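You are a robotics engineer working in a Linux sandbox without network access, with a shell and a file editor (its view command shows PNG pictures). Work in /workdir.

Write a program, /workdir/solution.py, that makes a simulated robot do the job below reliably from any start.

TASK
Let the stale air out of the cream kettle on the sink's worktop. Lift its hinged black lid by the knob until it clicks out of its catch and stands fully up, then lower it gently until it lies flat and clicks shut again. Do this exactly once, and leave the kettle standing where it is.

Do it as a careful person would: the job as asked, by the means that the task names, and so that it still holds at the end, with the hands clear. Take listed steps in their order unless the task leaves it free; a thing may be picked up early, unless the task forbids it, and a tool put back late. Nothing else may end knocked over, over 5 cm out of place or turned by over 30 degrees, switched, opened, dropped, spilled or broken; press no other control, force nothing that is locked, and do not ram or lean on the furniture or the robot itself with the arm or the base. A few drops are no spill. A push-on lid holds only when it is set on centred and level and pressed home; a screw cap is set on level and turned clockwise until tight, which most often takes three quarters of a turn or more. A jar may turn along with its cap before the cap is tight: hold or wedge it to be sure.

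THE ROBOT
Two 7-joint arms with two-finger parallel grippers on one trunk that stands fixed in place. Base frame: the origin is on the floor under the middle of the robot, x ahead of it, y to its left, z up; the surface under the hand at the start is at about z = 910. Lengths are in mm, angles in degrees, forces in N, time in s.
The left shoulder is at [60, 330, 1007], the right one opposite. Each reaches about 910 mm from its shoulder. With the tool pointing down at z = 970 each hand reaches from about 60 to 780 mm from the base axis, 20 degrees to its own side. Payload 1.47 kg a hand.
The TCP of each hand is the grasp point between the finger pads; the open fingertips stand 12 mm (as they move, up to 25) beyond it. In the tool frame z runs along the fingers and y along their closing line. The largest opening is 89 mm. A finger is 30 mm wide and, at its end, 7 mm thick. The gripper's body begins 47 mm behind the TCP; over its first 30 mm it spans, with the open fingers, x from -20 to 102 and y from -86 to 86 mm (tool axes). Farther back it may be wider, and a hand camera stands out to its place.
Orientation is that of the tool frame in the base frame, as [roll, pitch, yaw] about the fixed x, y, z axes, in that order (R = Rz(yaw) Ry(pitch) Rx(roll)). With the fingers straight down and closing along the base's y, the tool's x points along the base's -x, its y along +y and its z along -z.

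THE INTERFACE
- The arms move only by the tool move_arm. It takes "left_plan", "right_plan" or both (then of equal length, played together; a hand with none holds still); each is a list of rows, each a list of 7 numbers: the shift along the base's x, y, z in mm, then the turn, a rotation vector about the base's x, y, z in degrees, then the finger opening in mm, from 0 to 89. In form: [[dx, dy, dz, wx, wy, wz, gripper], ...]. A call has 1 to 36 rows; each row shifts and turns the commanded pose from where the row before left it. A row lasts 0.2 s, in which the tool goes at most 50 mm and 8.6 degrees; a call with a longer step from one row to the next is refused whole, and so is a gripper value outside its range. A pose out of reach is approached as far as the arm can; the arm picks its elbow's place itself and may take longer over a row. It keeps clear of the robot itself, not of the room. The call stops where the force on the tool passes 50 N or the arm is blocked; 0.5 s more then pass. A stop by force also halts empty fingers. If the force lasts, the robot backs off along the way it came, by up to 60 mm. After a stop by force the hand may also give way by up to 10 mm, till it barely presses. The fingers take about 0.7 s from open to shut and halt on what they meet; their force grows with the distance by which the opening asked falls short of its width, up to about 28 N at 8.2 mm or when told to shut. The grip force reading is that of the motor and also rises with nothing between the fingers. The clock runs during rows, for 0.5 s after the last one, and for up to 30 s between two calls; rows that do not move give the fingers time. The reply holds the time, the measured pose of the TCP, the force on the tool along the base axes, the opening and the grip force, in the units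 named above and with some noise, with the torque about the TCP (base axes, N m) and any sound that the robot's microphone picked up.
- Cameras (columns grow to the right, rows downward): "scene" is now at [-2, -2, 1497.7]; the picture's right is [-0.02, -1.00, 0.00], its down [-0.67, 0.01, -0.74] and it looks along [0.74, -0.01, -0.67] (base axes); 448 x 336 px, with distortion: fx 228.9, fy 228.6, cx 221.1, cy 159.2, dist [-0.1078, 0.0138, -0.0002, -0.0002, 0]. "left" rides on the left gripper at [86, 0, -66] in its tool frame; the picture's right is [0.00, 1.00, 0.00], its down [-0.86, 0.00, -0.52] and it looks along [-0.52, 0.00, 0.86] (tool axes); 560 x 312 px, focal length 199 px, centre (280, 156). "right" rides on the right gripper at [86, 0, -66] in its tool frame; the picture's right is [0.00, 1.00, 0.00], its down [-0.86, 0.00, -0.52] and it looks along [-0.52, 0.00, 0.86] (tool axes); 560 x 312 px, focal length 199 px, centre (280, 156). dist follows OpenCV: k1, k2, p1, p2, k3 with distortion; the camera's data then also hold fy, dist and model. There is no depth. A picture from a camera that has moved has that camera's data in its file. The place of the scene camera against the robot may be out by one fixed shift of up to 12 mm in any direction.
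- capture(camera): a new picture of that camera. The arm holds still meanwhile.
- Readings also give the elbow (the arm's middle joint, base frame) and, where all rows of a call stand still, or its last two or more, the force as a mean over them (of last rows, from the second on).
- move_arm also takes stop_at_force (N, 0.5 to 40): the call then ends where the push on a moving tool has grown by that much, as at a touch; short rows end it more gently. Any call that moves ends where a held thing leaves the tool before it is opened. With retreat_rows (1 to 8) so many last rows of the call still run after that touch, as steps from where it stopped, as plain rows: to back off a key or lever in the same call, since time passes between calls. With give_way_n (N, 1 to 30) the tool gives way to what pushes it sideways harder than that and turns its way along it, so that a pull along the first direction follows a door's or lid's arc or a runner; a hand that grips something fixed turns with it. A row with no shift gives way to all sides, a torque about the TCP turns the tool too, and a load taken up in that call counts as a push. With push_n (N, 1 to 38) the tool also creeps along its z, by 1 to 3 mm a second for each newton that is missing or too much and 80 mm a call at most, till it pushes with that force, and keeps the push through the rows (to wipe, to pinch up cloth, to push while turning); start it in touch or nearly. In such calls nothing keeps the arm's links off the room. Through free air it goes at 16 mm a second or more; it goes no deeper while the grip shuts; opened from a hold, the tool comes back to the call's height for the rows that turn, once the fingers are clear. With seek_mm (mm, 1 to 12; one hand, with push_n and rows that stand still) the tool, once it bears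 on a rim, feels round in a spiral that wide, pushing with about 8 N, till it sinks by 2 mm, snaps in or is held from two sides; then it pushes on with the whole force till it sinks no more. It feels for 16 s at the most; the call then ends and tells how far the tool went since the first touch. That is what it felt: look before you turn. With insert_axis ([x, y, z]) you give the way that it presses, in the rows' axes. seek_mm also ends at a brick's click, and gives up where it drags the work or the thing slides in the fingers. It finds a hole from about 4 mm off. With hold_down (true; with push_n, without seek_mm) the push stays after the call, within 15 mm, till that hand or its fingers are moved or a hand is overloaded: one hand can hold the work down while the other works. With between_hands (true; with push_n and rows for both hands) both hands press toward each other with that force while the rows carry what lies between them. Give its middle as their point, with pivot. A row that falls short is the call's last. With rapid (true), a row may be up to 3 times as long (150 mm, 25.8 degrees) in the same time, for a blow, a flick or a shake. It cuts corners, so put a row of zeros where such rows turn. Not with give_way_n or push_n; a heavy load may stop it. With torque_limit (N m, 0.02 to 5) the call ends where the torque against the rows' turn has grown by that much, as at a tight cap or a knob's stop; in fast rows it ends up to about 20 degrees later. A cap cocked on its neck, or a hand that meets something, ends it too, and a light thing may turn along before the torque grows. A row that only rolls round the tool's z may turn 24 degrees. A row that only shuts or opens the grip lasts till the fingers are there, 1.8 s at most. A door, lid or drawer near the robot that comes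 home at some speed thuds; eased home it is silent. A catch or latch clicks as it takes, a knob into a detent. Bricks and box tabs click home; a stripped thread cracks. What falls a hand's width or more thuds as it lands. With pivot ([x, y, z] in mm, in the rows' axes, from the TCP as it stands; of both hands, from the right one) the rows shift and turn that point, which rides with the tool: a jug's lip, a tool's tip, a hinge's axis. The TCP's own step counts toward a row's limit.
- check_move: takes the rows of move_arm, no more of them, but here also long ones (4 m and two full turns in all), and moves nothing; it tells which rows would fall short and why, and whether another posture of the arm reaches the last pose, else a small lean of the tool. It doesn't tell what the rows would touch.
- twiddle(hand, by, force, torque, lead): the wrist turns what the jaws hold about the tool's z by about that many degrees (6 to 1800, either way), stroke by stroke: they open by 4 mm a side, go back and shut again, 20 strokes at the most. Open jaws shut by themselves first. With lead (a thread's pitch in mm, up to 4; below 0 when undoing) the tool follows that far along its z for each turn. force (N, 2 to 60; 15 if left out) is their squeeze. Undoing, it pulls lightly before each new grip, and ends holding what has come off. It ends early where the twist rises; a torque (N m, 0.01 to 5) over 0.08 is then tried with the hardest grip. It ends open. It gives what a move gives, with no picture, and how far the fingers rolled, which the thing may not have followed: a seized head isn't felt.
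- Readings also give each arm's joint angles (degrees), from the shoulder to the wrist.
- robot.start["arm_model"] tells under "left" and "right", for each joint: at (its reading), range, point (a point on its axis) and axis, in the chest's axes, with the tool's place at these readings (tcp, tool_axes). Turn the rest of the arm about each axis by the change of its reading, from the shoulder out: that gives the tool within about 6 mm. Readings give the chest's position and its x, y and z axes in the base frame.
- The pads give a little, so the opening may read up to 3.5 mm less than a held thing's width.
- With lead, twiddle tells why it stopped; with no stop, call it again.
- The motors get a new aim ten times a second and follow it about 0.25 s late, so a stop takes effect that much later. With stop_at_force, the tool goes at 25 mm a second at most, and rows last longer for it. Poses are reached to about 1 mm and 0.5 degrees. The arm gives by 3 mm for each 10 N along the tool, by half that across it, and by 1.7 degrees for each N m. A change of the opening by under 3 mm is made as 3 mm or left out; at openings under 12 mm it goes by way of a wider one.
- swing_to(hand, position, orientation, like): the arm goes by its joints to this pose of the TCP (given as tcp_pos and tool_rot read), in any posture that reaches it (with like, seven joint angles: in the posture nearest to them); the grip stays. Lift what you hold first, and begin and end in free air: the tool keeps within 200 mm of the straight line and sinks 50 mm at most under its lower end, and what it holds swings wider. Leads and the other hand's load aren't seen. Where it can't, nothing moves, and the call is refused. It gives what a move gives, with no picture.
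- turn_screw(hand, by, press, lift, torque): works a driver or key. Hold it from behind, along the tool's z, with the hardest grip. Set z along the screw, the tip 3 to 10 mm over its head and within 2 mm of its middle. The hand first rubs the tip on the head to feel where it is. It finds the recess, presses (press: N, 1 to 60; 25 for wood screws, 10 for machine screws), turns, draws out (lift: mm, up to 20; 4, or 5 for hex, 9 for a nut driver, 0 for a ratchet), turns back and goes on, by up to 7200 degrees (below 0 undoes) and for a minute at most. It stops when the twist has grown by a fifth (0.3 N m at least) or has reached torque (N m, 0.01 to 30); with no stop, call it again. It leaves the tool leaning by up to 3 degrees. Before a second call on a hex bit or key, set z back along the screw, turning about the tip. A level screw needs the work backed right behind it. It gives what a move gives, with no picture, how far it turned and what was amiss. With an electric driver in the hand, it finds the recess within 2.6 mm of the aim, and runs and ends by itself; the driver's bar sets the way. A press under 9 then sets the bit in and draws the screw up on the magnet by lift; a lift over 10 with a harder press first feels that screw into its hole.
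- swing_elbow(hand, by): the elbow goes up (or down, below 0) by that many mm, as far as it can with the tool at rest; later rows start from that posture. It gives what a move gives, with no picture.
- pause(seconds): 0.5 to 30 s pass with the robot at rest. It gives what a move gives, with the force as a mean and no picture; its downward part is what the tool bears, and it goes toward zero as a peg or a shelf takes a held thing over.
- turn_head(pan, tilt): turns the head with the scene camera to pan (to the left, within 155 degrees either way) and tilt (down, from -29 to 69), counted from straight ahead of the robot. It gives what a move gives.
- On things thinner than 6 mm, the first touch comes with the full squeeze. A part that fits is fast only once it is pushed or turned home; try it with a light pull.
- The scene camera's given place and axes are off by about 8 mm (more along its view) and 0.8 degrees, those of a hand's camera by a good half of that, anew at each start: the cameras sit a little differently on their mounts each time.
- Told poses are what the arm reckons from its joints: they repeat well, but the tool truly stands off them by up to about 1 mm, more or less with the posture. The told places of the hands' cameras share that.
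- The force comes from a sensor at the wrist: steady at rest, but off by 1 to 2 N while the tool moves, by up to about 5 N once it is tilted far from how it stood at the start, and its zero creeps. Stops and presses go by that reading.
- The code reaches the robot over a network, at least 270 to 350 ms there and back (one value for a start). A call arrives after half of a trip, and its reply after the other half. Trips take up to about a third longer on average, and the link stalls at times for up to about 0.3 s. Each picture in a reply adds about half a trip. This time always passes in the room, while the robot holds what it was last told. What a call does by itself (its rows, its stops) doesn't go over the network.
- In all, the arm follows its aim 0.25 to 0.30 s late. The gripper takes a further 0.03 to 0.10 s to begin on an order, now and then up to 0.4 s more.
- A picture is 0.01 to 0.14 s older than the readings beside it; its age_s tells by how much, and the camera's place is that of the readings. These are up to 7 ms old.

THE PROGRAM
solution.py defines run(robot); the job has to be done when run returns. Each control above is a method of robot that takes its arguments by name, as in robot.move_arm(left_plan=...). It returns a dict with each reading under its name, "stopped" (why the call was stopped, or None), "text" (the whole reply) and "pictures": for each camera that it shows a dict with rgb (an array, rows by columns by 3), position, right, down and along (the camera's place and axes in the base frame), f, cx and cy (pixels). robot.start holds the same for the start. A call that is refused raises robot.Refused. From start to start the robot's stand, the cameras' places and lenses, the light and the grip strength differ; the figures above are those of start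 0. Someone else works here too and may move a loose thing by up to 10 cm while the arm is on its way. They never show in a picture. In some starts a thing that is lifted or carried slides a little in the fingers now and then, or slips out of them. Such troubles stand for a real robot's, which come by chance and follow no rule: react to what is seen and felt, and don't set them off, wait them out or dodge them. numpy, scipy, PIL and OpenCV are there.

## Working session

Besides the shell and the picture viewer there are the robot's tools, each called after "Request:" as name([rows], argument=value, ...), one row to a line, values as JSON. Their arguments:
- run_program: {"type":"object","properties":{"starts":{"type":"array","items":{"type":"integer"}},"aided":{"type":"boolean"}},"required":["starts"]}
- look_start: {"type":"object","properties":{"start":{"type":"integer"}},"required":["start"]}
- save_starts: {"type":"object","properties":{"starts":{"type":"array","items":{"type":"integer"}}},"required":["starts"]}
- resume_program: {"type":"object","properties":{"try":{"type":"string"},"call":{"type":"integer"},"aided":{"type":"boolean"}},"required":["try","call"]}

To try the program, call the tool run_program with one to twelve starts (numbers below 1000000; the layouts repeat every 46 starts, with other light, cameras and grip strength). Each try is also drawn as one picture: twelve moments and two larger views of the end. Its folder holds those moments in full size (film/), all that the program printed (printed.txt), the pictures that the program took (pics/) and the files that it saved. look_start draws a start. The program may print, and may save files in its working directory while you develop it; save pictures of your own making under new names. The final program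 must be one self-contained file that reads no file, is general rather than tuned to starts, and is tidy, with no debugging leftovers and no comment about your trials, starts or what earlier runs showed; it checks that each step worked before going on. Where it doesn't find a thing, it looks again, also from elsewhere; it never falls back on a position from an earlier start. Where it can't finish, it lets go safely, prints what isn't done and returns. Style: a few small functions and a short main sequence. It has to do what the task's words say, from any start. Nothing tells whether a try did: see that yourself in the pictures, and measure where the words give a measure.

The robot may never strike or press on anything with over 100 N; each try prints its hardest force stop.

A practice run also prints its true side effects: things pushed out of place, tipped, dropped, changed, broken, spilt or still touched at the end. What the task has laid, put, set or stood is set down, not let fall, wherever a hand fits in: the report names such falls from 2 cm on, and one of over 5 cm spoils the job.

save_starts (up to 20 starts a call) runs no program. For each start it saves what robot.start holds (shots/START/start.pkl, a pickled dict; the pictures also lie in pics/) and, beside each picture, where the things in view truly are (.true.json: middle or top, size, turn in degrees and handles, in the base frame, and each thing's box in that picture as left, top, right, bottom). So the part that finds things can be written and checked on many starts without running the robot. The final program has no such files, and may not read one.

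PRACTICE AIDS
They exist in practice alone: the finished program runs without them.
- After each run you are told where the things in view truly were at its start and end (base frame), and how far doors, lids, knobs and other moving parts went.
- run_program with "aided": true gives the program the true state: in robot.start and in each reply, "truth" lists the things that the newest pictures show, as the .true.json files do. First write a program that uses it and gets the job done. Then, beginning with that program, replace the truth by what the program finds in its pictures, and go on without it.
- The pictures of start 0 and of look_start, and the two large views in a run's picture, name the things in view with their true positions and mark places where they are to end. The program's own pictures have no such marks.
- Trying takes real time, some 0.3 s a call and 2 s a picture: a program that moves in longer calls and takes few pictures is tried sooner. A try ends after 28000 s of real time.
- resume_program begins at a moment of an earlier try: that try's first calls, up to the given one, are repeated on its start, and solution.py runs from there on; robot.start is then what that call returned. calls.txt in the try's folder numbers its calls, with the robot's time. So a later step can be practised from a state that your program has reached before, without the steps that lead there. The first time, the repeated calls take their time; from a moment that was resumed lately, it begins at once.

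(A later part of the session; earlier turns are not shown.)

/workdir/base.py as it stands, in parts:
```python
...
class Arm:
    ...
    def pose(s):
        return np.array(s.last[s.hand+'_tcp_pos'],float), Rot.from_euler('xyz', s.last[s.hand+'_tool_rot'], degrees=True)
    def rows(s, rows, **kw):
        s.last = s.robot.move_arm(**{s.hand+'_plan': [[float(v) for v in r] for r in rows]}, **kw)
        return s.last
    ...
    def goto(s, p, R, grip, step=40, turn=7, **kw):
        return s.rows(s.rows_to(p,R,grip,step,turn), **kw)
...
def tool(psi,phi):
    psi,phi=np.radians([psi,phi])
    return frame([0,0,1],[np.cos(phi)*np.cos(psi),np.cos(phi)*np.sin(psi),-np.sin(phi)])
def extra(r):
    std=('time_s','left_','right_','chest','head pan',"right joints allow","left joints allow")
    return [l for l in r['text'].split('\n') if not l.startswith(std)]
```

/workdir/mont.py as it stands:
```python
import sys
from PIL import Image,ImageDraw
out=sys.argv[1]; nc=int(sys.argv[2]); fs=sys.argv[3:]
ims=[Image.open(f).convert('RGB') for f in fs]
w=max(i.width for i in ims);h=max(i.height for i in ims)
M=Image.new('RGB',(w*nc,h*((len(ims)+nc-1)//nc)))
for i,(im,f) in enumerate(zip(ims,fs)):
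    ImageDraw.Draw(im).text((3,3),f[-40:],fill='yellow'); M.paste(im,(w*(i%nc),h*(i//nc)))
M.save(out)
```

View /workdir/pics/a.png

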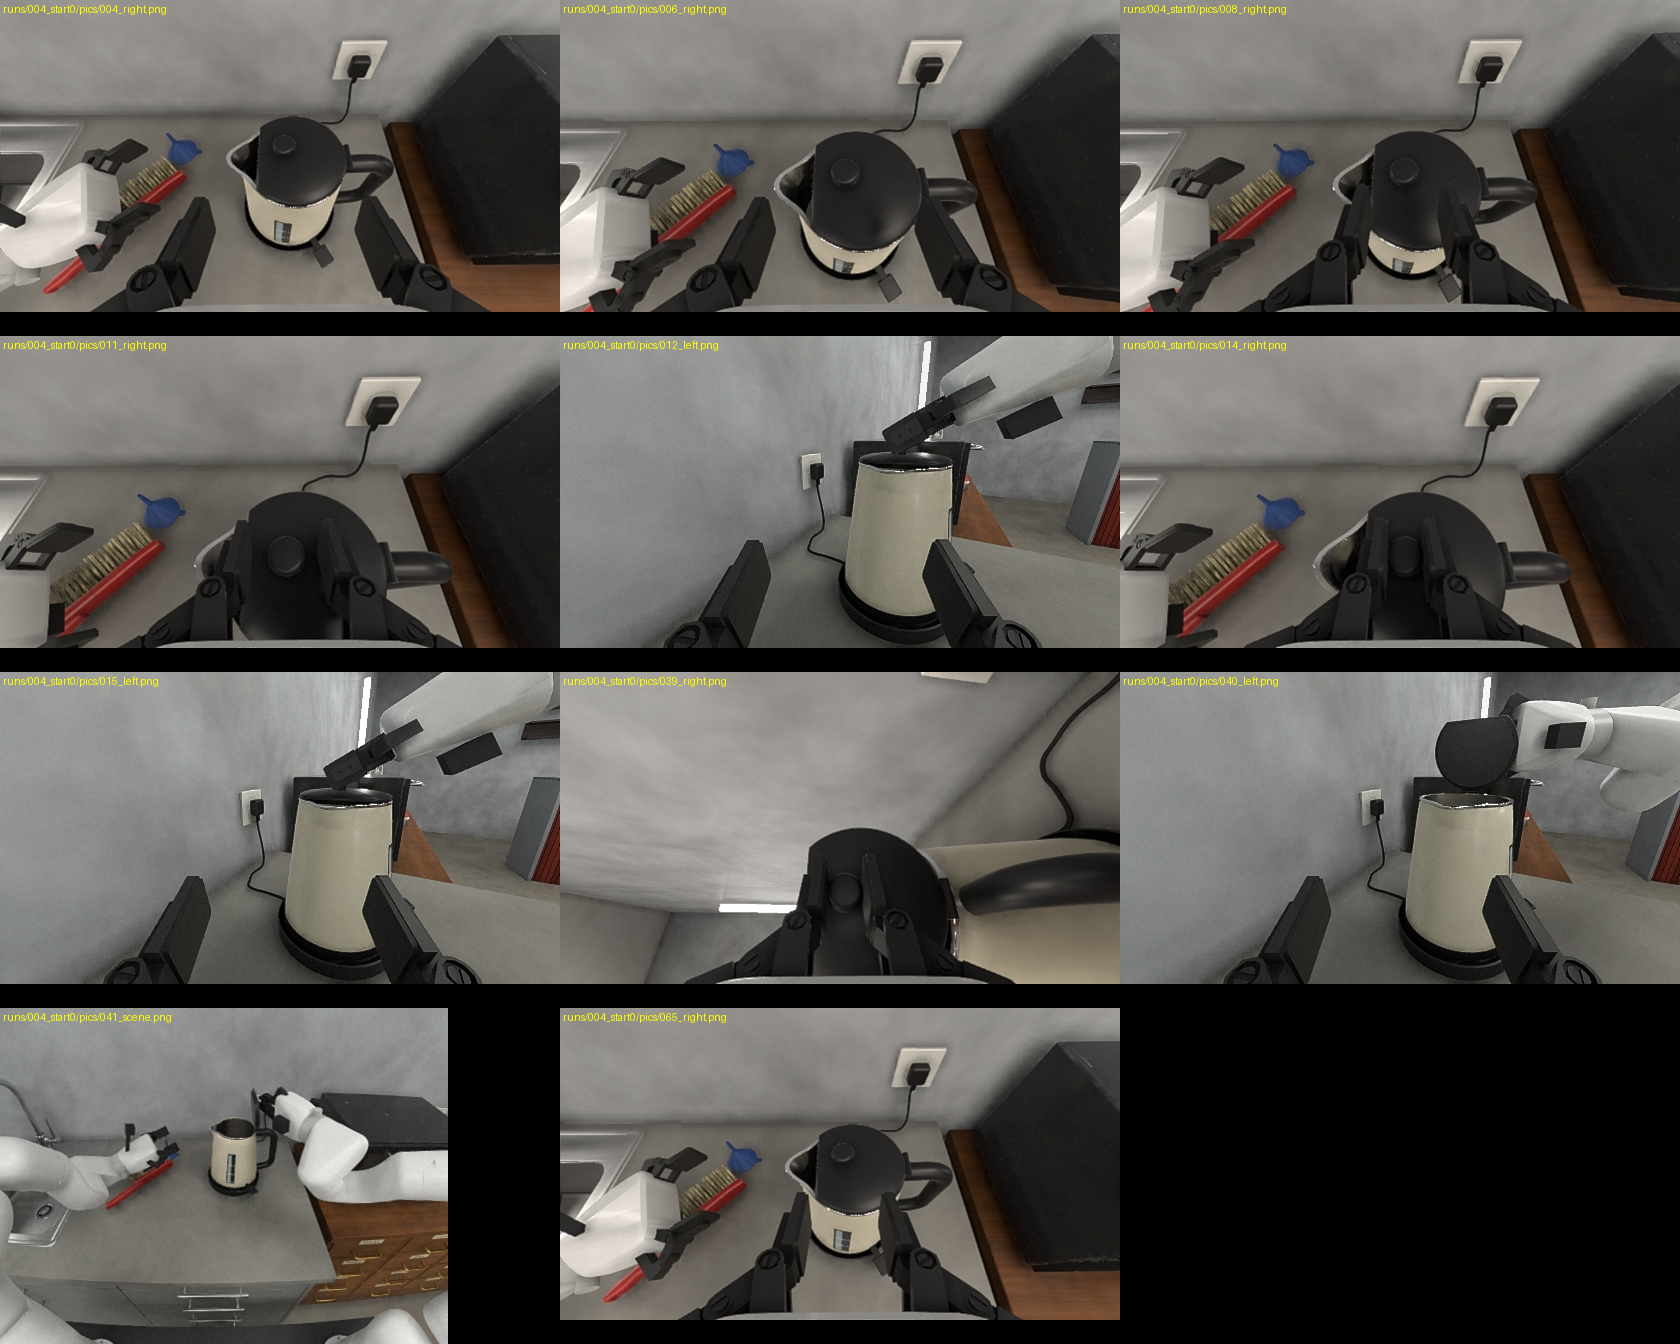

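```bash
cd /workdir; cat base.py > solution.py; cat >> solution.py <<'E'
def run(robot):
    lid=[t for t in robot.start['truth'] if t['name']=='kettle lid'][0]
    k=np.array(lid['handles'][0]); H=np.array(lid['pivot'])
    a=Arm(robot,'right'); data=[]
    def cap(tag):
        r=robot.capture(camera='right')
        data.append(dict(tag=tag,pic=r['pictures']['right'],pos=a.last['right_tcp_pos'],rot=a.last['right_tool_rot'],width=a.last['right_width'],truth=r['truth']))
        l=[t for t in r['truth'] if t['name']=='kettle lid']
        if not l or l[0]['pivot']!=lid['pivot']: print('MOVED',l)
    data.append(dict(tag='start',pic=robot.start['pictures']['right'],pos=a.last['right_tcp_pos'],rot=a.last['right_tool_rot'],width=89,truth=robot.start['truth']))
    for psi,phi,back,roll in [(0,30,170,0),(0,30,100,0),(0,30,60,0),(0,30,100,40),(0,30,100,-40),(-25,30,100,0),(0,10,110,0),(35,30,100,0),(20,50,100,0)]:
        R=tool(psi,phi); X,Y,Z=R.as_matrix().T
        R=Rot.from_rotvec(Z*np.radians(roll))*R
        a.goto(k-Z*(12+back)+X*5,R,89); a.rows([[0,0,0,0,0,0,89]])
        if extra(a.last) or a.last['stopped']: print(extra(a.last),a.last['stopped'])
        cap((psi,phi,back,roll))
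    pickle.dump(data,open('data.pkl','wb'))
E
```

```text
(no output)
```

Request:
run_program(starts=[0,1,2,3,4,5,6,7,8,9,13,15], aided=true)

```text
start 0: the program ran to its end; ended at 37 s after 27 calls; force stops 0; side effects: none; picture: runs/005_start0/film.png
truly, at the start (base frame, mm): kettle lid middle [599.0, -56.0, 1125.0], turned to -0.0 degrees (shut 0.0, open 82.0); kettle switch middle [501.0, -108.0, 948.0], turned to 0.0 degrees (shut 0.0, open 14.0)
truly, at the end (base frame, mm): kettle lid middle [599.0, -56.0, 1125.0], turned to -0.0 degrees (shut 0.0, open 82.0); kettle middle [598.0, -84.0, 1024.0], turned -90.0 degrees; kettle switch middle [501.0, -108.0, 948.0], turned to 0.0 degrees (shut 0.0, open 14.0); kettle base middle [598.0, -52.0, 921.0], turned -90.0 degrees; kettle base plug middle [838.0, -190.0, 1070.0], turned -90.0 degrees; kettle base cord middle [788.0, -138.0, 938.0]; hand brush middle [570.0, 282.0, 928.0], turned -43.0 degrees; funnel middle [730.0, 195.0, 947.0], turned -90.0 degrees
truly, parts that move: kettle lid turns from 0 (shut) to 82 (open) degrees: -0 at the start, -0 to -0 on the way, -0 at the end; kettle switch turns from 0 (shut) to 14 (open) degrees: 0 at the start, 0 to 0 on the way, 0 at the end; top sink unit drawer slides from 0 (shut) to 475 (open) mm: 0 at the start, 0 to 0 on the way, 0 at the end

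start 1: the program ran to its end; ended at 25 s after 27 calls; force stops 0; side effects: none; picture: runs/005_start1/film.png
truly, at the start (base frame, mm): kettle lid middle [649.0, -56.0, 1125.0], turned to -0.0 degrees (shut 0.0, open 82.0); hand brush middle [378.0, 250.0, 949.0], turned -90.0 degrees; kettle switch middle [551.0, -108.0, 948.0], turned to 0.0 degrees (shut 0.0, open 14.0)
truly, at the end (base frame, mm): kettle lid middle [649.0, -56.0, 1125.0], turned to -0.0 degrees (shut 0.0, open 82.0); hand brush middle [378.0, 250.0, 949.0], turned -90.0 degrees; kettle switch middle [551.0, -108.0, 948.0], turned to 0.0 degrees (shut 0.0, open 14.0); kettle middle [648.0, -84.0, 1024.0], turned -90.0 degrees
truly, parts that move: kettle lid turns from 0 (shut) to 82 (open) degrees: -0 at the start, -0 to -0 on the way, -0 at the end; kettle switch turns from 0 (shut) to 14 (open) degrees: 0 at the start, 0 to 0 on the way, 0 at the end

start 2: the program ran to its end; ended at 26 s after 27 calls; force stops 0; side effects: none; picture: runs/005_start2/film.png
truly, at the start (base frame, mm): kettle lid middle [699.0, -6.0, 1125.0], turned to -0.0 degrees (shut 0.0, open 82.0); hand brush middle [428.0, 299.0, 949.0], turned -90.0 degrees
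truly, at the end (base frame, mm): kettle lid middle [699.0, -6.0, 1125.0], turned to -0.0 degrees (shut 0.0, open 82.0); hand brush middle [428.0, 299.0, 949.0], turned -90.0 degrees; kettle switch middle [601.0, -58.0, 948.0], turned to 0.0 degrees (shut 0.0, open 14.0)
truly, parts that move: kettle lid turns from 0 (shut) to 82 (open) degrees: -0 at the start, -0 to -0 on the way, -0 at the end; kettle switch turns from 0 (shut) to 14 (open) degrees: 0 at the start, 0 to 0 on the way, 0 at the end

start 3: the program ran to its end; ended at 32 s after 27 calls; force stops 0; side effects: none; picture: runs/005_start3/film.png
truly, at the start (base frame, mm): kettle lid middle [649.0, 44.0, 1125.0], turned to -0.0 degrees (shut 0.0, open 82.0); hand brush middle [378.0, 350.0, 949.0], turned -90.0 degrees; kettle switch middle [551.0, -8.0, 948.0], turned to 0.0 degrees (shut 0.0, open 14.0)
truly, at the end (base frame, mm): kettle lid middle [649.0, 44.0, 1125.0], turned to -0.0 degrees (shut 0.0, open 82.0); kettle middle [648.0, 16.0, 1024.0], turned -90.0 degrees; kettle switch middle [551.0, -8.0, 948.0], turned to 0.0 degrees (shut 0.0, open 14.0); kettle base middle [648.0, 48.0, 921.0], turned -90.0 degrees; kettle base plug middle [888.0, -90.0, 1070.0], turned -90.0 degrees; hand brush middle [378.0, 350.0, 949.0], turned -90.0 degrees; kettle base cord middle [838.0, -38.0, 938.0]; funnel middle [758.0, 300.0, 947.0], turned -90.0 degrees
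truly, parts that move: kettle lid turns from 0 (shut) to 82 (open) degrees: -0 at the start, -0 to -0 on the way, -0 at the end; kettle switch turns from 0 (shut) to 14 (open) degrees: 0 at the start, 0 to 0 on the way, 0 at the end; top sink unit drawer slides from 0 (shut) to 475 (open) mm: 0 at the start, 0 to 0 on the way, 0 at the end

start 4: the program ran to its end; ended at 25 s after 27 calls; force stops 0; side effects: none; picture: runs/005_start4/film.png
truly, at the start (base frame, mm): kettle lid middle [649.0, -6.0, 1125.0], turned to -0.0 degrees (shut 0.0, open 82.0); hand brush middle [378.0, 300.0, 949.0], turned -90.0 degrees; kettle switch middle [551.0, -58.0, 948.0], turned to 0.0 degrees (shut 0.0, open 14.0)
truly, at the end (base frame, mm): kettle lid middle [649.0, -6.0, 1125.0], turned to -0.0 degrees (shut 0.0, open 82.0); hand brush middle [378.0, 300.0, 949.0], turned -90.0 degrees; kettle switch middle [551.0, -58.0, 948.0], turned to 0.0 degrees (shut 0.0, open 14.0); kettle middle [648.0, -34.0, 1024.0], turned -90.0 degrees
truly, parts that move: kettle lid turns from 0 (shut) to 82 (open) degrees: -0 at the start, -0 to -0 on the way, -0 at the end; kettle switch turns from 0 (shut) to 14 (open) degrees: 0 at the start, 0 to 0 on the way, 0 at the end

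start 5: the program ran to its end; ended at 36 s after 27 calls; force stops 0; side effects: none; picture: runs/005_start5/film.png
truly, at the start (base frame, mm): kettle lid middle [599.0, -56.0, 1125.0], turned to -0.0 degrees (shut 0.0, open 82.0); kettle switch middle [501.0, -108.0, 948.0], turned to 0.0 degrees (shut 0.0, open 14.0); kettle middle [598.0, -84.0, 1024.0], turned -90.0 degrees
truly, at the end (base frame, mm): kettle lid middle [599.0, -56.0, 1125.0], turned to -0.0 degrees (shut 0.0, open 82.0); kettle middle [598.0, -84.0, 1024.0], turned -90.0 degrees; kettle switch middle [501.0, -108.0, 948.0], turned to 0.0 degrees (shut 0.0, open 14.0); kettle base middle [598.0, -52.0, 921.0], turned -90.0 degrees; kettle base plug middle [838.0, -190.0, 1070.0], turned -90.0 degrees; kettle base cord middle [788.0, -138.0, 938.0]; hand brush middle [570.0, 282.0, 928.0], turned -43.0 degrees; funnel middle [730.0, 195.0, 947.0], turned -90.0 degrees
truly, parts that move: kettle lid turns from 0 (shut) to 82 (open) degrees: -0 at the start, -0 to -0 on the way, -0 at the end; kettle switch turns from 0 (shut) to 14 (open) degrees: 0 at the start, 0 to 0 on the way, 0 at the end; top sink unit drawer slides from 0 (shut) to 475 (open) mm: 0 at the start, 0 to 0 on the way, 0 at the end

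start 6: the program ran to its end; ended at 27 s after 27 calls; force stops 0; side effects: none; picture: runs/005_start6/film.png
truly, at the start (base frame, mm): kettle lid middle [649.0, -55.0, 1125.0], turned to -0.0 degrees (shut 0.0, open 82.0); hand brush middle [378.0, 250.0, 949.0], turned -90.0 degrees
truly, at the end (base frame, mm): kettle lid middle [649.0, -55.0, 1125.0], turned to -0.0 degrees (shut 0.0, open 82.0); hand brush middle [378.0, 250.0, 949.0], turned -90.0 degrees; kettle switch middle [551.0, -107.0, 948.0], turned to 0.0 degrees (shut 0.0, open 14.0); kettle middle [648.0, -83.0, 1024.0], turned -90.0 degrees
truly, parts that move: kettle lid turns from 0 (shut) to 82 (open) degrees: -0 at the start, -0 to -0 on the way, -0 at the end; kettle switch turns from 0 (shut) to 14 (open) degrees: 0 at the start, 0 to 0 on the way, 0 at the end

start 7: the program ran to its end; ended at 36 s after 27 calls; force stops 0; side effects: none; picture: runs/005_start7/film.png
truly, at the start (base frame, mm): kettle lid middle [699.0, -6.0, 1125.0], turned to -0.0 degrees (shut 0.0, open 82.0); hand brush middle [428.0, 299.0, 949.0], turned -90.0 degrees
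truly, at the end (base frame, mm): kettle lid middle [699.0, -6.0, 1125.0], turned to -0.0 degrees (shut 0.0, open 82.0); kettle middle [698.0, -34.0, 1024.0], turned -90.0 degrees; kettle switch middle [601.0, -58.0, 948.0], turned to 0.0 degrees (shut 0.0, open 14.0); kettle base middle [698.0, -2.0, 921.0], turned -90.0 degrees; kettle base plug middle [938.0, -140.0, 1070.0], turned -90.0 degrees; hand brush middle [428.0, 299.0, 949.0], turned -90.0 degrees; kettle base cord middle [888.0, -88.0, 938.0]; funnel middle [808.0, 250.0, 947.0], turned -90.0 degrees
truly, parts that move: kettle lid turns from 0 (shut) to 82 (open) degrees: -0 at the start, -0 to -0 on the way, -0 at the end; kettle switch turns from 0 (shut) to 14 (open) degrees: 0 at the start, 0 to 0 on the way, 0 at the end; top sink unit drawer slides from 0 (shut) to 475 (open) mm: 0 at the start, 0 to 0 on the way, 0 at the end

start 8: the program ran to its end; ended at 34 s after 27 calls; force stops 0; side effects: none; picture: runs/005_start8/film.png
truly, at the start (base frame, mm): kettle lid middle [649.0, 44.0, 1125.0], turned to -0.0 degrees (shut 0.0, open 82.0); hand brush middle [378.0, 350.0, 949.0], turned -90.0 degrees; kettle switch middle [551.0, -8.0, 948.0], turned to 0.0 degrees (shut 0.0, open 14.0)
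truly, at the end (base frame, mm): kettle lid middle [649.0, 44.0, 1125.0], turned to -0.0 degrees (shut 0.0, open 82.0); kettle middle [648.0, 16.0, 1024.0], turned -90.0 degrees; kettle switch middle [551.0, -8.0, 948.0], turned to 0.0 degrees (shut 0.0, open 14.0); kettle base middle [648.0, 48.0, 921.0], turned -90.0 degrees; kettle base plug middle [888.0, -90.0, 1070.0], turned -90.0 degrees; kettle base cord middle [838.0, -38.0, 938.0]; hand brush middle [378.0, 350.0, 949.0], turned -90.0 degrees; funnel middle [758.0, 300.0, 947.0], turned -90.0 degrees
truly, parts that move: kettle lid turns from 0 (shut) to 82 (open) degrees: -0 at the start, -0 to -0 on the way, -0 at the end; kettle switch turns from 0 (shut) to 14 (open) degrees: 0 at the start, 0 to 0 on the way, 0 at the end; top sink unit drawer slides from 0 (shut) to 475 (open) mm: 0 at the start, 0 to 0 on the way, 0 at the end

start 9: the program ran to its end; ended at 37 s after 27 calls; force stops 0; side effects: none; picture: runs/005_start9/film.png
truly, at the start (base frame, mm): kettle lid middle [649.0, -6.0, 1125.0], turned to -0.0 degrees (shut 0.0, open 82.0); hand brush middle [378.0, 300.0, 949.0], turned -90.0 degrees; kettle switch middle [551.0, -58.0, 948.0], turned to 0.0 degrees (shut 0.0, open 14.0)
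truly, at the end (base frame, mm): kettle lid middle [649.0, -6.0, 1125.0], turned to -0.0 degrees (shut 0.0, open 82.0); kettle middle [648.0, -34.0, 1024.0], turned -90.0 degrees; kettle switch middle [551.0, -58.0, 948.0], turned to 0.0 degrees (shut 0.0, open 14.0); kettle base middle [648.0, -2.0, 921.0], turned -90.0 degrees; kettle base plug middle [888.0, -140.0, 1070.0], turned -90.0 degrees; hand brush middle [378.0, 300.0, 949.0], turned -90.0 degrees; kettle base cord middle [838.0, -88.0, 938.0]; funnel middle [758.0, 250.0, 947.0], turned -90.0 degrees
truly, parts that move: kettle lid turns from 0 (shut) to 82 (open) degrees: -0 at the start, -0 to -0 on the way, -0 at the end; kettle switch turns from 0 (shut) to 14 (open) degrees: 0 at the start, 0 to 0 on the way, 0 at the end; top sink unit drawer slides from 0 (shut) to 475 (open) mm: 0 at the start, 0 to 0 on the way, 0 at the end

start 13: the program ran to its end; ended at 31 s after 27 calls; force stops 0; side effects: none; picture: runs/005_start13/film.png
truly, at the start (base frame, mm): kettle lid middle [649.0, 44.0, 1125.0], turned to -0.0 degrees (shut 0.0, open 82.0); hand brush middle [378.0, 350.0, 949.0], turned -90.0 degrees; kettle switch middle [551.0, -8.0, 948.0], turned to 0.0 degrees (shut 0.0, open 14.0)
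truly, at the end (base frame, mm): kettle lid middle [649.0, 44.0, 1125.0], turned to -0.0 degrees (shut 0.0, open 82.0); kettle middle [648.0, 16.0, 1024.0], turned -90.0 degrees; kettle switch middle [551.0, -8.0, 948.0], turned to 0.0 degrees (shut 0.0, open 14.0); kettle base middle [648.0, 48.0, 921.0], turned -90.0 degrees; kettle base plug middle [888.0, -90.0, 1070.0], turned -90.0 degrees; hand brush middle [378.0, 350.0, 949.0], turned -90.0 degrees; kettle base cord middle [838.0, -38.0, 938.0]; funnel middle [758.0, 300.0, 947.0], turned -90.0 degrees
truly, parts that move: kettle lid turns from 0 (shut) to 82 (open) degrees: -0 at the start, -0 to -0 on the way, -0 at the end; kettle switch turns from 0 (shut) to 14 (open) degrees: 0 at the start, 0 to 0 on the way, 0 at the end; top sink unit drawer slides from 0 (shut) to 475 (open) mm: 0 at the start, 0 to 0 on the way, 0 at the end

start 15: the program ran to its end; ended at 37 s after 27 calls; force stops 0; side effects: none; picture: runs/005_start15/film.png
truly, at the start (base frame, mm): kettle lid middle [599.0, -56.0, 1125.0], turned to -0.0 degrees (shut 0.0, open 82.0); kettle switch middle [501.0, -108.0, 948.0], turned to 0.0 degrees (shut 0.0, open 14.0); kettle middle [598.0, -84.0, 1024.0], turned -90.0 degrees
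truly, at the end (base frame, mm): kettle lid middle [599.0, -56.0, 1125.0], turned to -0.0 degrees (shut 0.0, open 82.0); kettle middle [598.0, -84.0, 1024.0], turned -90.0 degrees; kettle switch middle [501.0, -108.0, 948.0], turned to 0.0 degrees (shut 0.0, open 14.0); kettle base middle [598.0, -52.0, 921.0], turned -90.0 degrees; kettle base plug middle [838.0, -190.0, 1070.0], turned -90.0 degrees; kettle base cord middle [788.0, -138.0, 938.0]; hand brush middle [570.0, 282.0, 928.0], turned -43.0 degrees; funnel middle [730.0, 195.0, 947.0], turned -90.0 degrees
truly, parts that move: kettle lid turns from 0 (shut) to 82 (open) degrees: -0 at the start, -0 to -0 on the way, -0 at the end; kettle switch turns from 0 (shut) to 14 (open) degrees: 0 at the start, 0 to 0 on the way, 0 at the end; top sink unit drawer slides from 0 (shut) to 475 (open) mm: 0 at the start, 0 to 0 on the way, 0 at the end
```

```bash
cd /workdir; ls runs/005_start1 runs/005_start1/pics; tail -n 20 runs/005_start*/printed.txt | cut -c1-260; python3 mont.py pics/a.png 3 $(ls runs/005_start0/pics/*right.png | tail -n +2)
```

```text
runs/005_start1:
calls.txt
data.pkl
film
film.png
pics
printed.txt
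solution.py

runs/005_start1/pics:
000_left.json
000_left.png
000_right.json
000_right.png
000_scene.json
000_scene.png
003_right.json
003_right.png
007_right.json
007_right.png
010_right.json
010_right.png
014_right.json
014_right.png
017_right.json
017_right.png
021_right.json
021_right.png
024_right.json
024_right.png
028_right.json
028_right.png
031_right.json
031_right.png
==> runs/005_start0/printed.txt <==

==> runs/005_start1/printed.txt <==

==> runs/005_start13/printed.txt <==

==> runs/005_start15/printed.txt <==

==> runs/005_start2/printed.txt <==

==> runs/005_start3/printed.txt <==

==> runs/005_start4/printed.txt <==

==> runs/005_start5/printed.txt <==

==> runs/005_start6/printed.txt <==

==> runs/005_start7/printed.txt <==

==> runs/005_start8/printed.txt <==

==> runs/005_start9/printed.txt <==
```

View /workdir/pics/a.png

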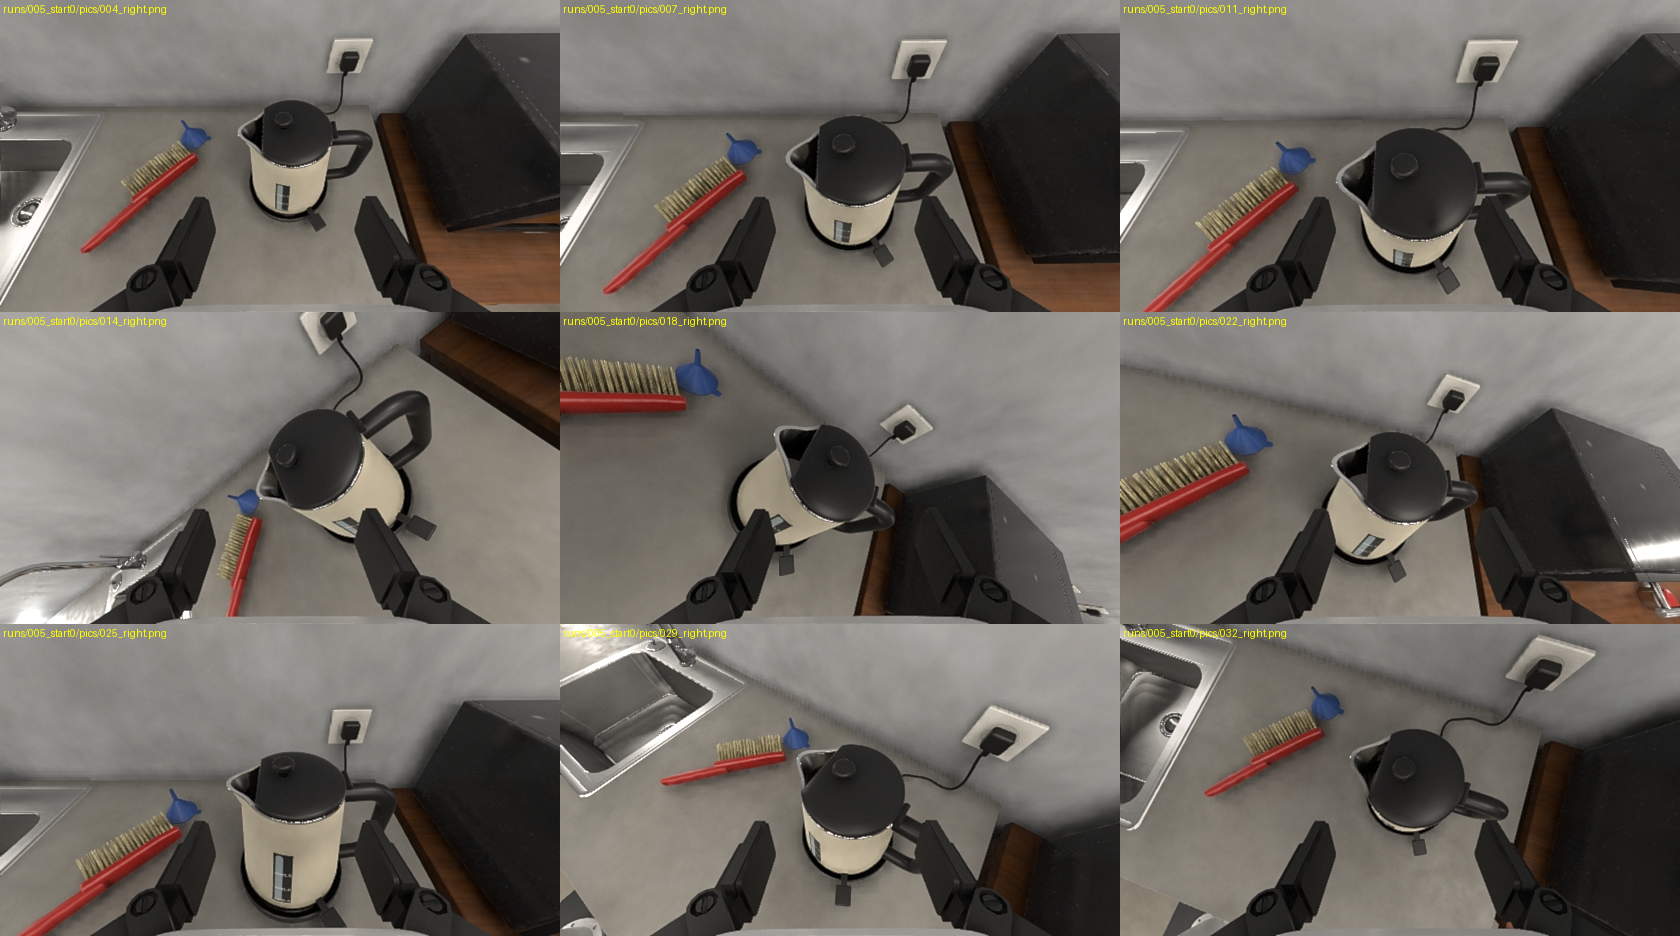

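```bash
cd /workdir; cat base.py > solution.py; cat >> solution.py <<'E'
def run(robot):
    lid=[t for t in robot.start['truth'] if t['name']=='kettle lid'][0]
    k=np.array(lid['handles'][0]); H=np.array(lid['pivot'])
    a=Arm(robot,'right'); data=[]
    R=tool(0,30); M=R.as_matrix(); X,Y,Z=M.T
    g=k-Z*12+X*5
    def cap(tag):
        r=robot.capture(camera='right')
        data.append(dict(tag=tag,pic=r['pictures']['right'],pos=a.last['right_tcp_pos'],rot=a.last['right_tool_rot'],width=a.last['right_width'],truth=r['truth']))
    def now(): return [t['now'] for t in a.last['truth'] if t['name']=='kettle lid'][0]
    def show(t):
        r=a.last; p,_=a.pose()
        m=np.array(r['right_wrist_torque'])+np.cross((p-H)/1000,r['right_contact_force'])
        print(t,r['time_s'],'F',r['right_contact_force'],'M %.2f'%m[0],r['right_width'],'lid',now(),extra(r),r['stopped'])
    def at(ang,back=0):
        r=Rot.from_euler('x',ang,degrees=True); return H+r.apply(g-Z*back-H), r*R
    def arc(d):
        n=int(np.ceil(abs(d)/3)); p,_=a.pose()
        a.rows([[0,0,0,d/n,0,0,0]]*n+[[0]*7]*2,pivot=[float(v) for v in H-p]); show('arc')
    a.goto(*at(0,100),89); a.rows([[0,0,0,0,0,0,89]]); cap('0')
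    a.goto(*at(0),45,step=20); a.rows([[0,0,0,0,0,0,0]]); a.rows([[0]*7]*3); show('grip')
    cur=0
    for target in [82,65,45,25,10,4]:
        arc(target-cur)
        a.rows([[0,0,0,0,0,0,60]]); show('open')
        a.goto(*at(target,100),89); show('out')
        a.last=robot.pause(seconds=2); show('wait'); cap(str(target))
        cur=now()
        a.goto(*at(0,150),89); a.rows([[0,0,0,0,0,0,89]]); cap(str(target)+'home')
        a.goto(*at(cur,100),60)
        a.goto(*at(cur),45,step=20); a.rows([[0,0,0,0,0,0,0]]); a.rows([[0]*7]*3); show('grip')
        if cur<1: break
    arc(-cur)
    for i in range(3): arc(-1)
    a.rows([[0,0,0,0,0,0,45]]); show('open')
    a.goto(*at(0,100),89); show('out')
    pickle.dump(data,open('data.pkl','wb'))
E
```

```text
(no output)
```

Request:
run_program(starts=[7], aided=true)

```text
start 7: the program crashed; ended at 59 s after 30 calls; force stops 0; side effects: none; picture: runs/006_start7/film.png
truly, at the start (base frame, mm): kettle lid middle [699.0, -6.0, 1125.0], turned to -0.0 degrees (shut 0.0, open 82.0); hand brush middle [428.0, 299.0, 949.0], turned -90.0 degrees
truly, at the end (base frame, mm): kettle lid middle [698.0, -7.0, 1125.0], turned to -0.0 degrees (shut 0.0, open 82.0); kettle middle [698.0, -35.0, 1024.0], turned -89.0 degrees; kettle switch middle [602.0, -61.0, 948.0], turned to 0.0 degrees (shut 0.0, open 14.0); kettle base middle [698.0, -2.0, 921.0], turned -90.0 degrees; kettle base plug middle [938.0, -140.0, 1070.0], turned -90.0 degrees; kettle base cord middle [888.0, -88.0, 938.0]; funnel middle [808.0, 250.0, 947.0], turned -90.0 degrees; hand brush middle [428.0, 299.0, 949.0], turned -90.0 degrees; top sink unit drawer middle [575.0, 71.0, 787.0], slid to 0.0 (shut 0.0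, open 475.0)
truly, parts that move: kettle lid turns from 0 (shut) to 82 (open) degrees: -0 at the start, -0 to 82 on the way, -0 at the end; kettle switch turns from 0 (shut) to 14 (open) degrees: 0 at the start, 0 to 0 on the way, 0 at the end; top sink unit drawer slides from 0 (shut) to 475 (open) mm: 0 at the start, 0 to 0 on the way, 0 at the end; mini oven door turns from 0 (shut) to 88 (open) degrees: -0 at the start, -0 to -0 on the way, -0 at the end
grip 12.5 F [0.6, 0.5, 1.5] M -0.03 23.5 lid -0.0 [] None
arc 19.4 F [1.8, -2.0, -3.5] M 0.09 23.5 lid 81.3 [] None
open 21.3 F [-0.7, -0.1, -0.7] M 0.07 59.7 lid 82.0 [] None
out 22.9 F [-0.4, -0.3, -0.8] M 0.14 88.4 lid 82.0 [] None
wait 25.8 F [-0.4, 0.0, -0.8] M 0.13 88.4 lid 82.0 [] None
grip 38.6 F [-0.8, 0.2, -0.7] M 0.09 23.5 lid 80.2 [] None
arc 41.1 F [-2.3, 0.0, -0.9] M 0.03 23.5 lid 63.3 [] None
open 42.6 F [-0.5, 0.0, -0.5] M 0.03 59.7 lid -0.0 ['heard: click'] None
out 44.3 F [-0.7, 0.1, -0.9] M 0.09 88.4 lid -0.0 [] None
wait 47.1 F [-0.7, -0.2, -0.9] M 0.12 88.4 lid -0.0 [] None
grip 59.1 F [0.1, 0.1, -0.6] M -0.03 0.0 lid -0.0 [] None
Traceback (most recent call last):
  File "solution.py", line 62, in run
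    arc(-cur)
    ~~~^^^^^^
  File "solution.py", line 48, in arc
    a.rows([[0,0,0,d/n,0,0,0]]*n+[[0]*7]*2,pivot=[float(v) for v in H-p]); show('arc')
                   ~^~
ZeroDivisionError: float division by zero
```

```bash
cd /workdir; cat runs/006_start7/calls.txt; ls runs/006_start7/pics runs/006_start7/film
```

```text
1 6.0 s move_arm
2 7.1 s move_arm
3 7.4 s capture
4 9.6 s move_arm
5 11.1 s move_arm
6 12.5 s move_arm
7 19.4 s move_arm
8 21.3 s move_arm
9 22.9 s move_arm
10 25.8 s pause
11 26.1 s capture
12 29.1 s move_arm
13 30.2 s move_arm
14 30.5 s capture
15 33.5 s move_arm
16 35.7 s move_arm
17 37.2 s move_arm
18 38.6 s move_arm
19 41.1 s move_arm
20 42.6 s move_arm
21 44.3 s move_arm
22 47.1 s pause
23 47.4 s capture
24 50.2 s move_arm
25 51.3 s move_arm
26 51.6 s capture
27 53.4 s move_arm
28 55.6 s move_arm
29 57.6 s move_arm
30 59.1 s move_arm
runs/006_start7/film:
00_0s.png
01_6s.png
02_11s.png
03_19s.png
04_26s.png
05_34s.png
06_34s.png
07_39s.png
08_44s.png
09_50s.png
10_56s.png
11_59s.png

runs/006_start7/pics:
000_left.json
000_left.png
000_right.json
000_right.png
000_scene.json
000_scene.png
004_right.json
004_right.png
015_right.json
015_right.png
018_right.json
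018_right.png
030_right.json
030_right.png
034_right.json
034_right.png
```

View /workdir/runs/006_start7/film.png

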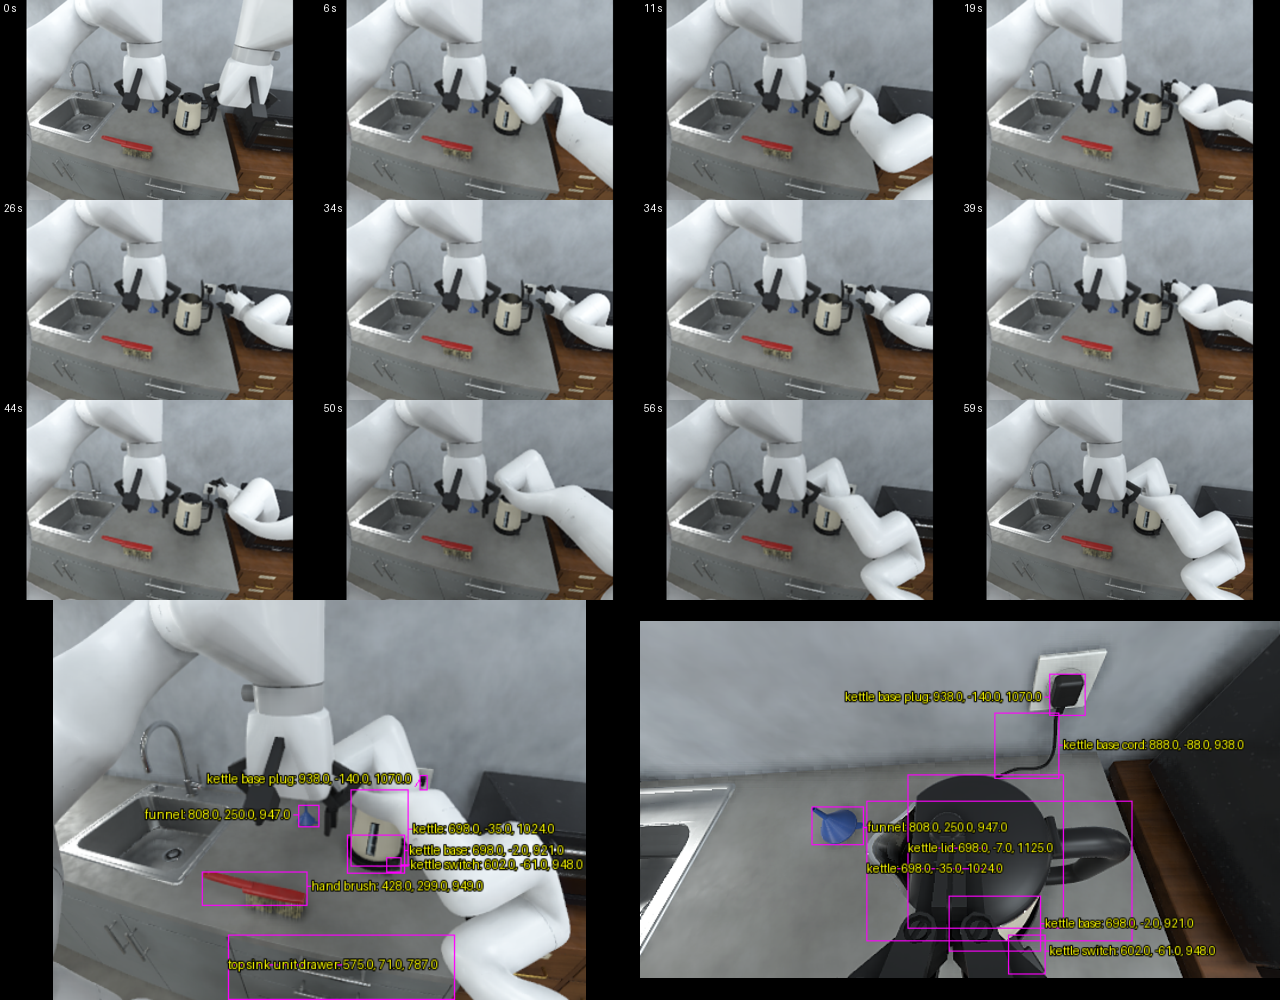

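```bash
cd /workdir; cat > solution.py <<'E'
def run(robot):
    print(robot.start['text'])
E
```

```text
(no output)
```

Request:
resume_program(try="runs/006_start7", call=28, aided=true)

```text
start 7: the program ran to its end; ended at 56 s after 0 calls; force stops 0; side effects: none; picture: runs/007_start7/film.png
truly, at the start (base frame, mm): kettle lid middle [699.0, -6.0, 1125.0], turned to -0.0 degrees (shut 0.0, open 82.0); hand brush middle [428.0, 299.0, 949.0], turned -90.0 degrees
truly, at the end (base frame, mm): kettle lid middle [698.0, -7.0, 1125.0], turned to -0.0 degrees (shut 0.0, open 82.0); kettle middle [698.0, -35.0, 1024.0], turned -89.0 degrees; kettle switch middle [602.0, -61.0, 948.0], turned to 0.0 degrees (shut 0.0, open 14.0); kettle base middle [698.0, -2.0, 921.0], turned -90.0 degrees; kettle base plug middle [938.0, -140.0, 1070.0], turned -90.0 degrees; kettle base cord middle [888.0, -88.0, 938.0]; funnel middle [808.0, 250.0, 947.0], turned -90.0 degrees; hand brush middle [428.0, 299.0, 949.0], turned -90.0 degrees; top sink unit drawer middle [575.0, 71.0, 787.0], slid to 0.0 (shut 0.0, open 475.0)
truly, parts that move: kettle lid turns from 0 (shut) to 82 (open) degrees: -0 at the start, -0 to 82 on the way, -0 at the end; kettle switch turns from 0 (shut) to 14 (open) degrees: 0 at the start, 0 to 0 on the way, 0 at the end; top sink unit drawer slides from 0 (shut) to 475 (open) mm: 0 at the start, 0 to 0 on the way, 0 at the end; mini oven door turns from 0 (shut) to 88 (open) degrees: -0 at the start, -0 to -0 on the way, -0 at the end
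time_s: 55.6
left_tcp_pos: [293.3, 128.6, 1307.8]
left_tool_rot: [180.0, -0.1, 179.9]
left_contact_force: [-0.1, 0.0, -0.1]
left_wrist_torque: [0.0, -0.03, -0.01]
left_width: 88.7
left_grip_force: 0.0
left_joint angles: [40.8, -12.8, 0.0, 70.1, 0.0, 122.8, -139.3]
left_elbow: [50.2, 339.0, 1304.0]
right_tcp_pos: [653.0, 0.6, 1179.8]
right_tool_rot: [-169.0, -59.6, -9.6]
right_contact_force: [-0.1, 0.0, -0.8]
right_wrist_torque: [0.02, -0.12, 0.01]
right_width: 44.4
right_grip_force: 0.1
right_joint angles: [-132.4, -49.1, 149.3, 21.8, 171.7, -60.2, -138.2]
right_elbow: [249.1, -163.0, 1164.9]
right hand out of reach, approached as far as the arm can: row 6 (row 6: the arm is stretched; short by 9.0 mm and 1.0 degrees)
right joints allow a turn about the tool's z of: [310.0, -40.0]
chest position: [0.1, -0.1, 1007.1]
chest axes: [[1.0, 0.0, 0.0], [0.0, 1.0, 0.0], [0.0, 0.0, 1.0]]
head pan, tilt: [12.8, 29.7]
```

```bash
cd /workdir; cat > dat.py <<'E'
import pickle,glob,numpy as np,cv2
from scipy.spatial.transform import Rotation as Rot
def load():
    D={}
    for f in glob.glob('/workdir/runs/005_start*/data.pkl'):
        s=int(f.split('start')[1].split('/')[0]); D[s]=pickle.load(open(f,'rb'))
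    return dict(sorted(D.items()))
def proj(pic,P):
    d=np.asarray(P,float)-pic['position']; z=d@pic['along']
    return np.stack([d@pic['right']/z*pic['f']+pic['cx'],d@pic['down']/z*pic['f']+pic['cy']],-1)
def toolpose(d): return np.array(d['pos']),Rot.from_euler('xyz',d['rot'],degrees=True)
def axis_of(d):
    l=[t for t in d['truth'] if t['name']=='kettle lid'][0]
    return np.array(l['pivot'])+[0,62,-3]
E
python3 - <<'E'
import sys; sys.path.insert(0,'/workdir')
from dat import *
D=load()
for s in D:
    d=D[s][1]; p,R=toolpose(d); pic=d['pic']
    print(s,R.inv().apply(pic['position']-p).round(1),R.inv().apply(pic['along']).round(4),R.inv().apply(pic['right']).round(4),d['width'])
T=[]
for s in list(D)[:6]:
    d=D[s][1]; p,R=toolpose(d); pic=d['pic']; k=4
    im=cv2.resize((255*(pic['rgb']/255)**0.5).astype('uint8'),None,fx=k,fy=k,interpolation=cv2.INTER_CUBIC)
    for sg in(1,-1):
        for x in(15,-15):
            for y in(44.5,51.5):
                q=proj(pic,p+R.apply([[x,sg*y,12],[x,sg*y,-25]])); q=(q+.5)*k
                cv2.line(im,tuple(q[0].astype(int)),tuple(q[1].astype(int)),(255,0,0) if y<50 else (0,255,0),1)
    T.append(np.hstack([im[170*k:312*k,130*k:240*k],im[170*k:312*k,330*k:440*k]]))
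cv2.imwrite('/workdir/pics/a.png',np.vstack([np.hstack(T[:2]),np.hstack(T[2:4])])[...,::-1])
E
```

```text
0 [ 86.2   0.5 -66.1] [-0.5165 -0.0022  0.8563] [-0.001   1.      0.0019] 88.9
1 [ 85.8   0.2 -66.6] [-5.156e-01 -1.000e-04  8.568e-01] [-3.e-04  1.e+00 -1.e-04] 89.0
2 [ 85.4   0.4 -66.5] [-0.5189 -0.      0.8548] [-1.1e-03  1.0e+00 -5.0e-04] 88.8
3 [ 86.3  -0.6 -66.3] [-0.5171  0.0013  0.856 ] [-2.0e-04  1.0e+00 -1.6e-03] 88.9
4 [ 86.    0.3 -66.6] [-0.5173 -0.0011  0.8557] [-1.4e-03  1.0e+00  5.0e-04] 88.8
5 [ 86.4  -0.3 -66. ] [-5.170e-01 -8.000e-04  8.559e-01] [-8.e-04  1.e+00  4.e-04] 88.7
6 [ 86.8  -0.  -66.1] [-5.178e-01  4.000e-04  8.556e-01] [ 8.e-04  1.e+00 -0.e+00] 88.7
7 [ 86.5   0.1 -65.7] [-0.5159 -0.0015  0.8567] [7.0000e-04 1.0001e+00 2.1000e-03] 88.7
8 [ 86.3   0.5 -66. ] [-0.5177  0.0011  0.8556] [-0.0011  1.     -0.0019] 88.9
9 [ 86.6   0.2 -66.4] [-0.5172 -0.002   0.8558] [2.0e-04 1.0e+00 2.6e-03] 88.8
13 [ 86.3  -0.1 -66.5] [-0.5172 -0.0017  0.8558] [-1.9e-03  1.0e+00  8.0e-04] 88.9
15 [ 86.3   0.  -66.4] [-5.173e-01  8.000e-04  8.558e-01] [ 6.e-04  1.e+00 -6.e-04] 88.7
```

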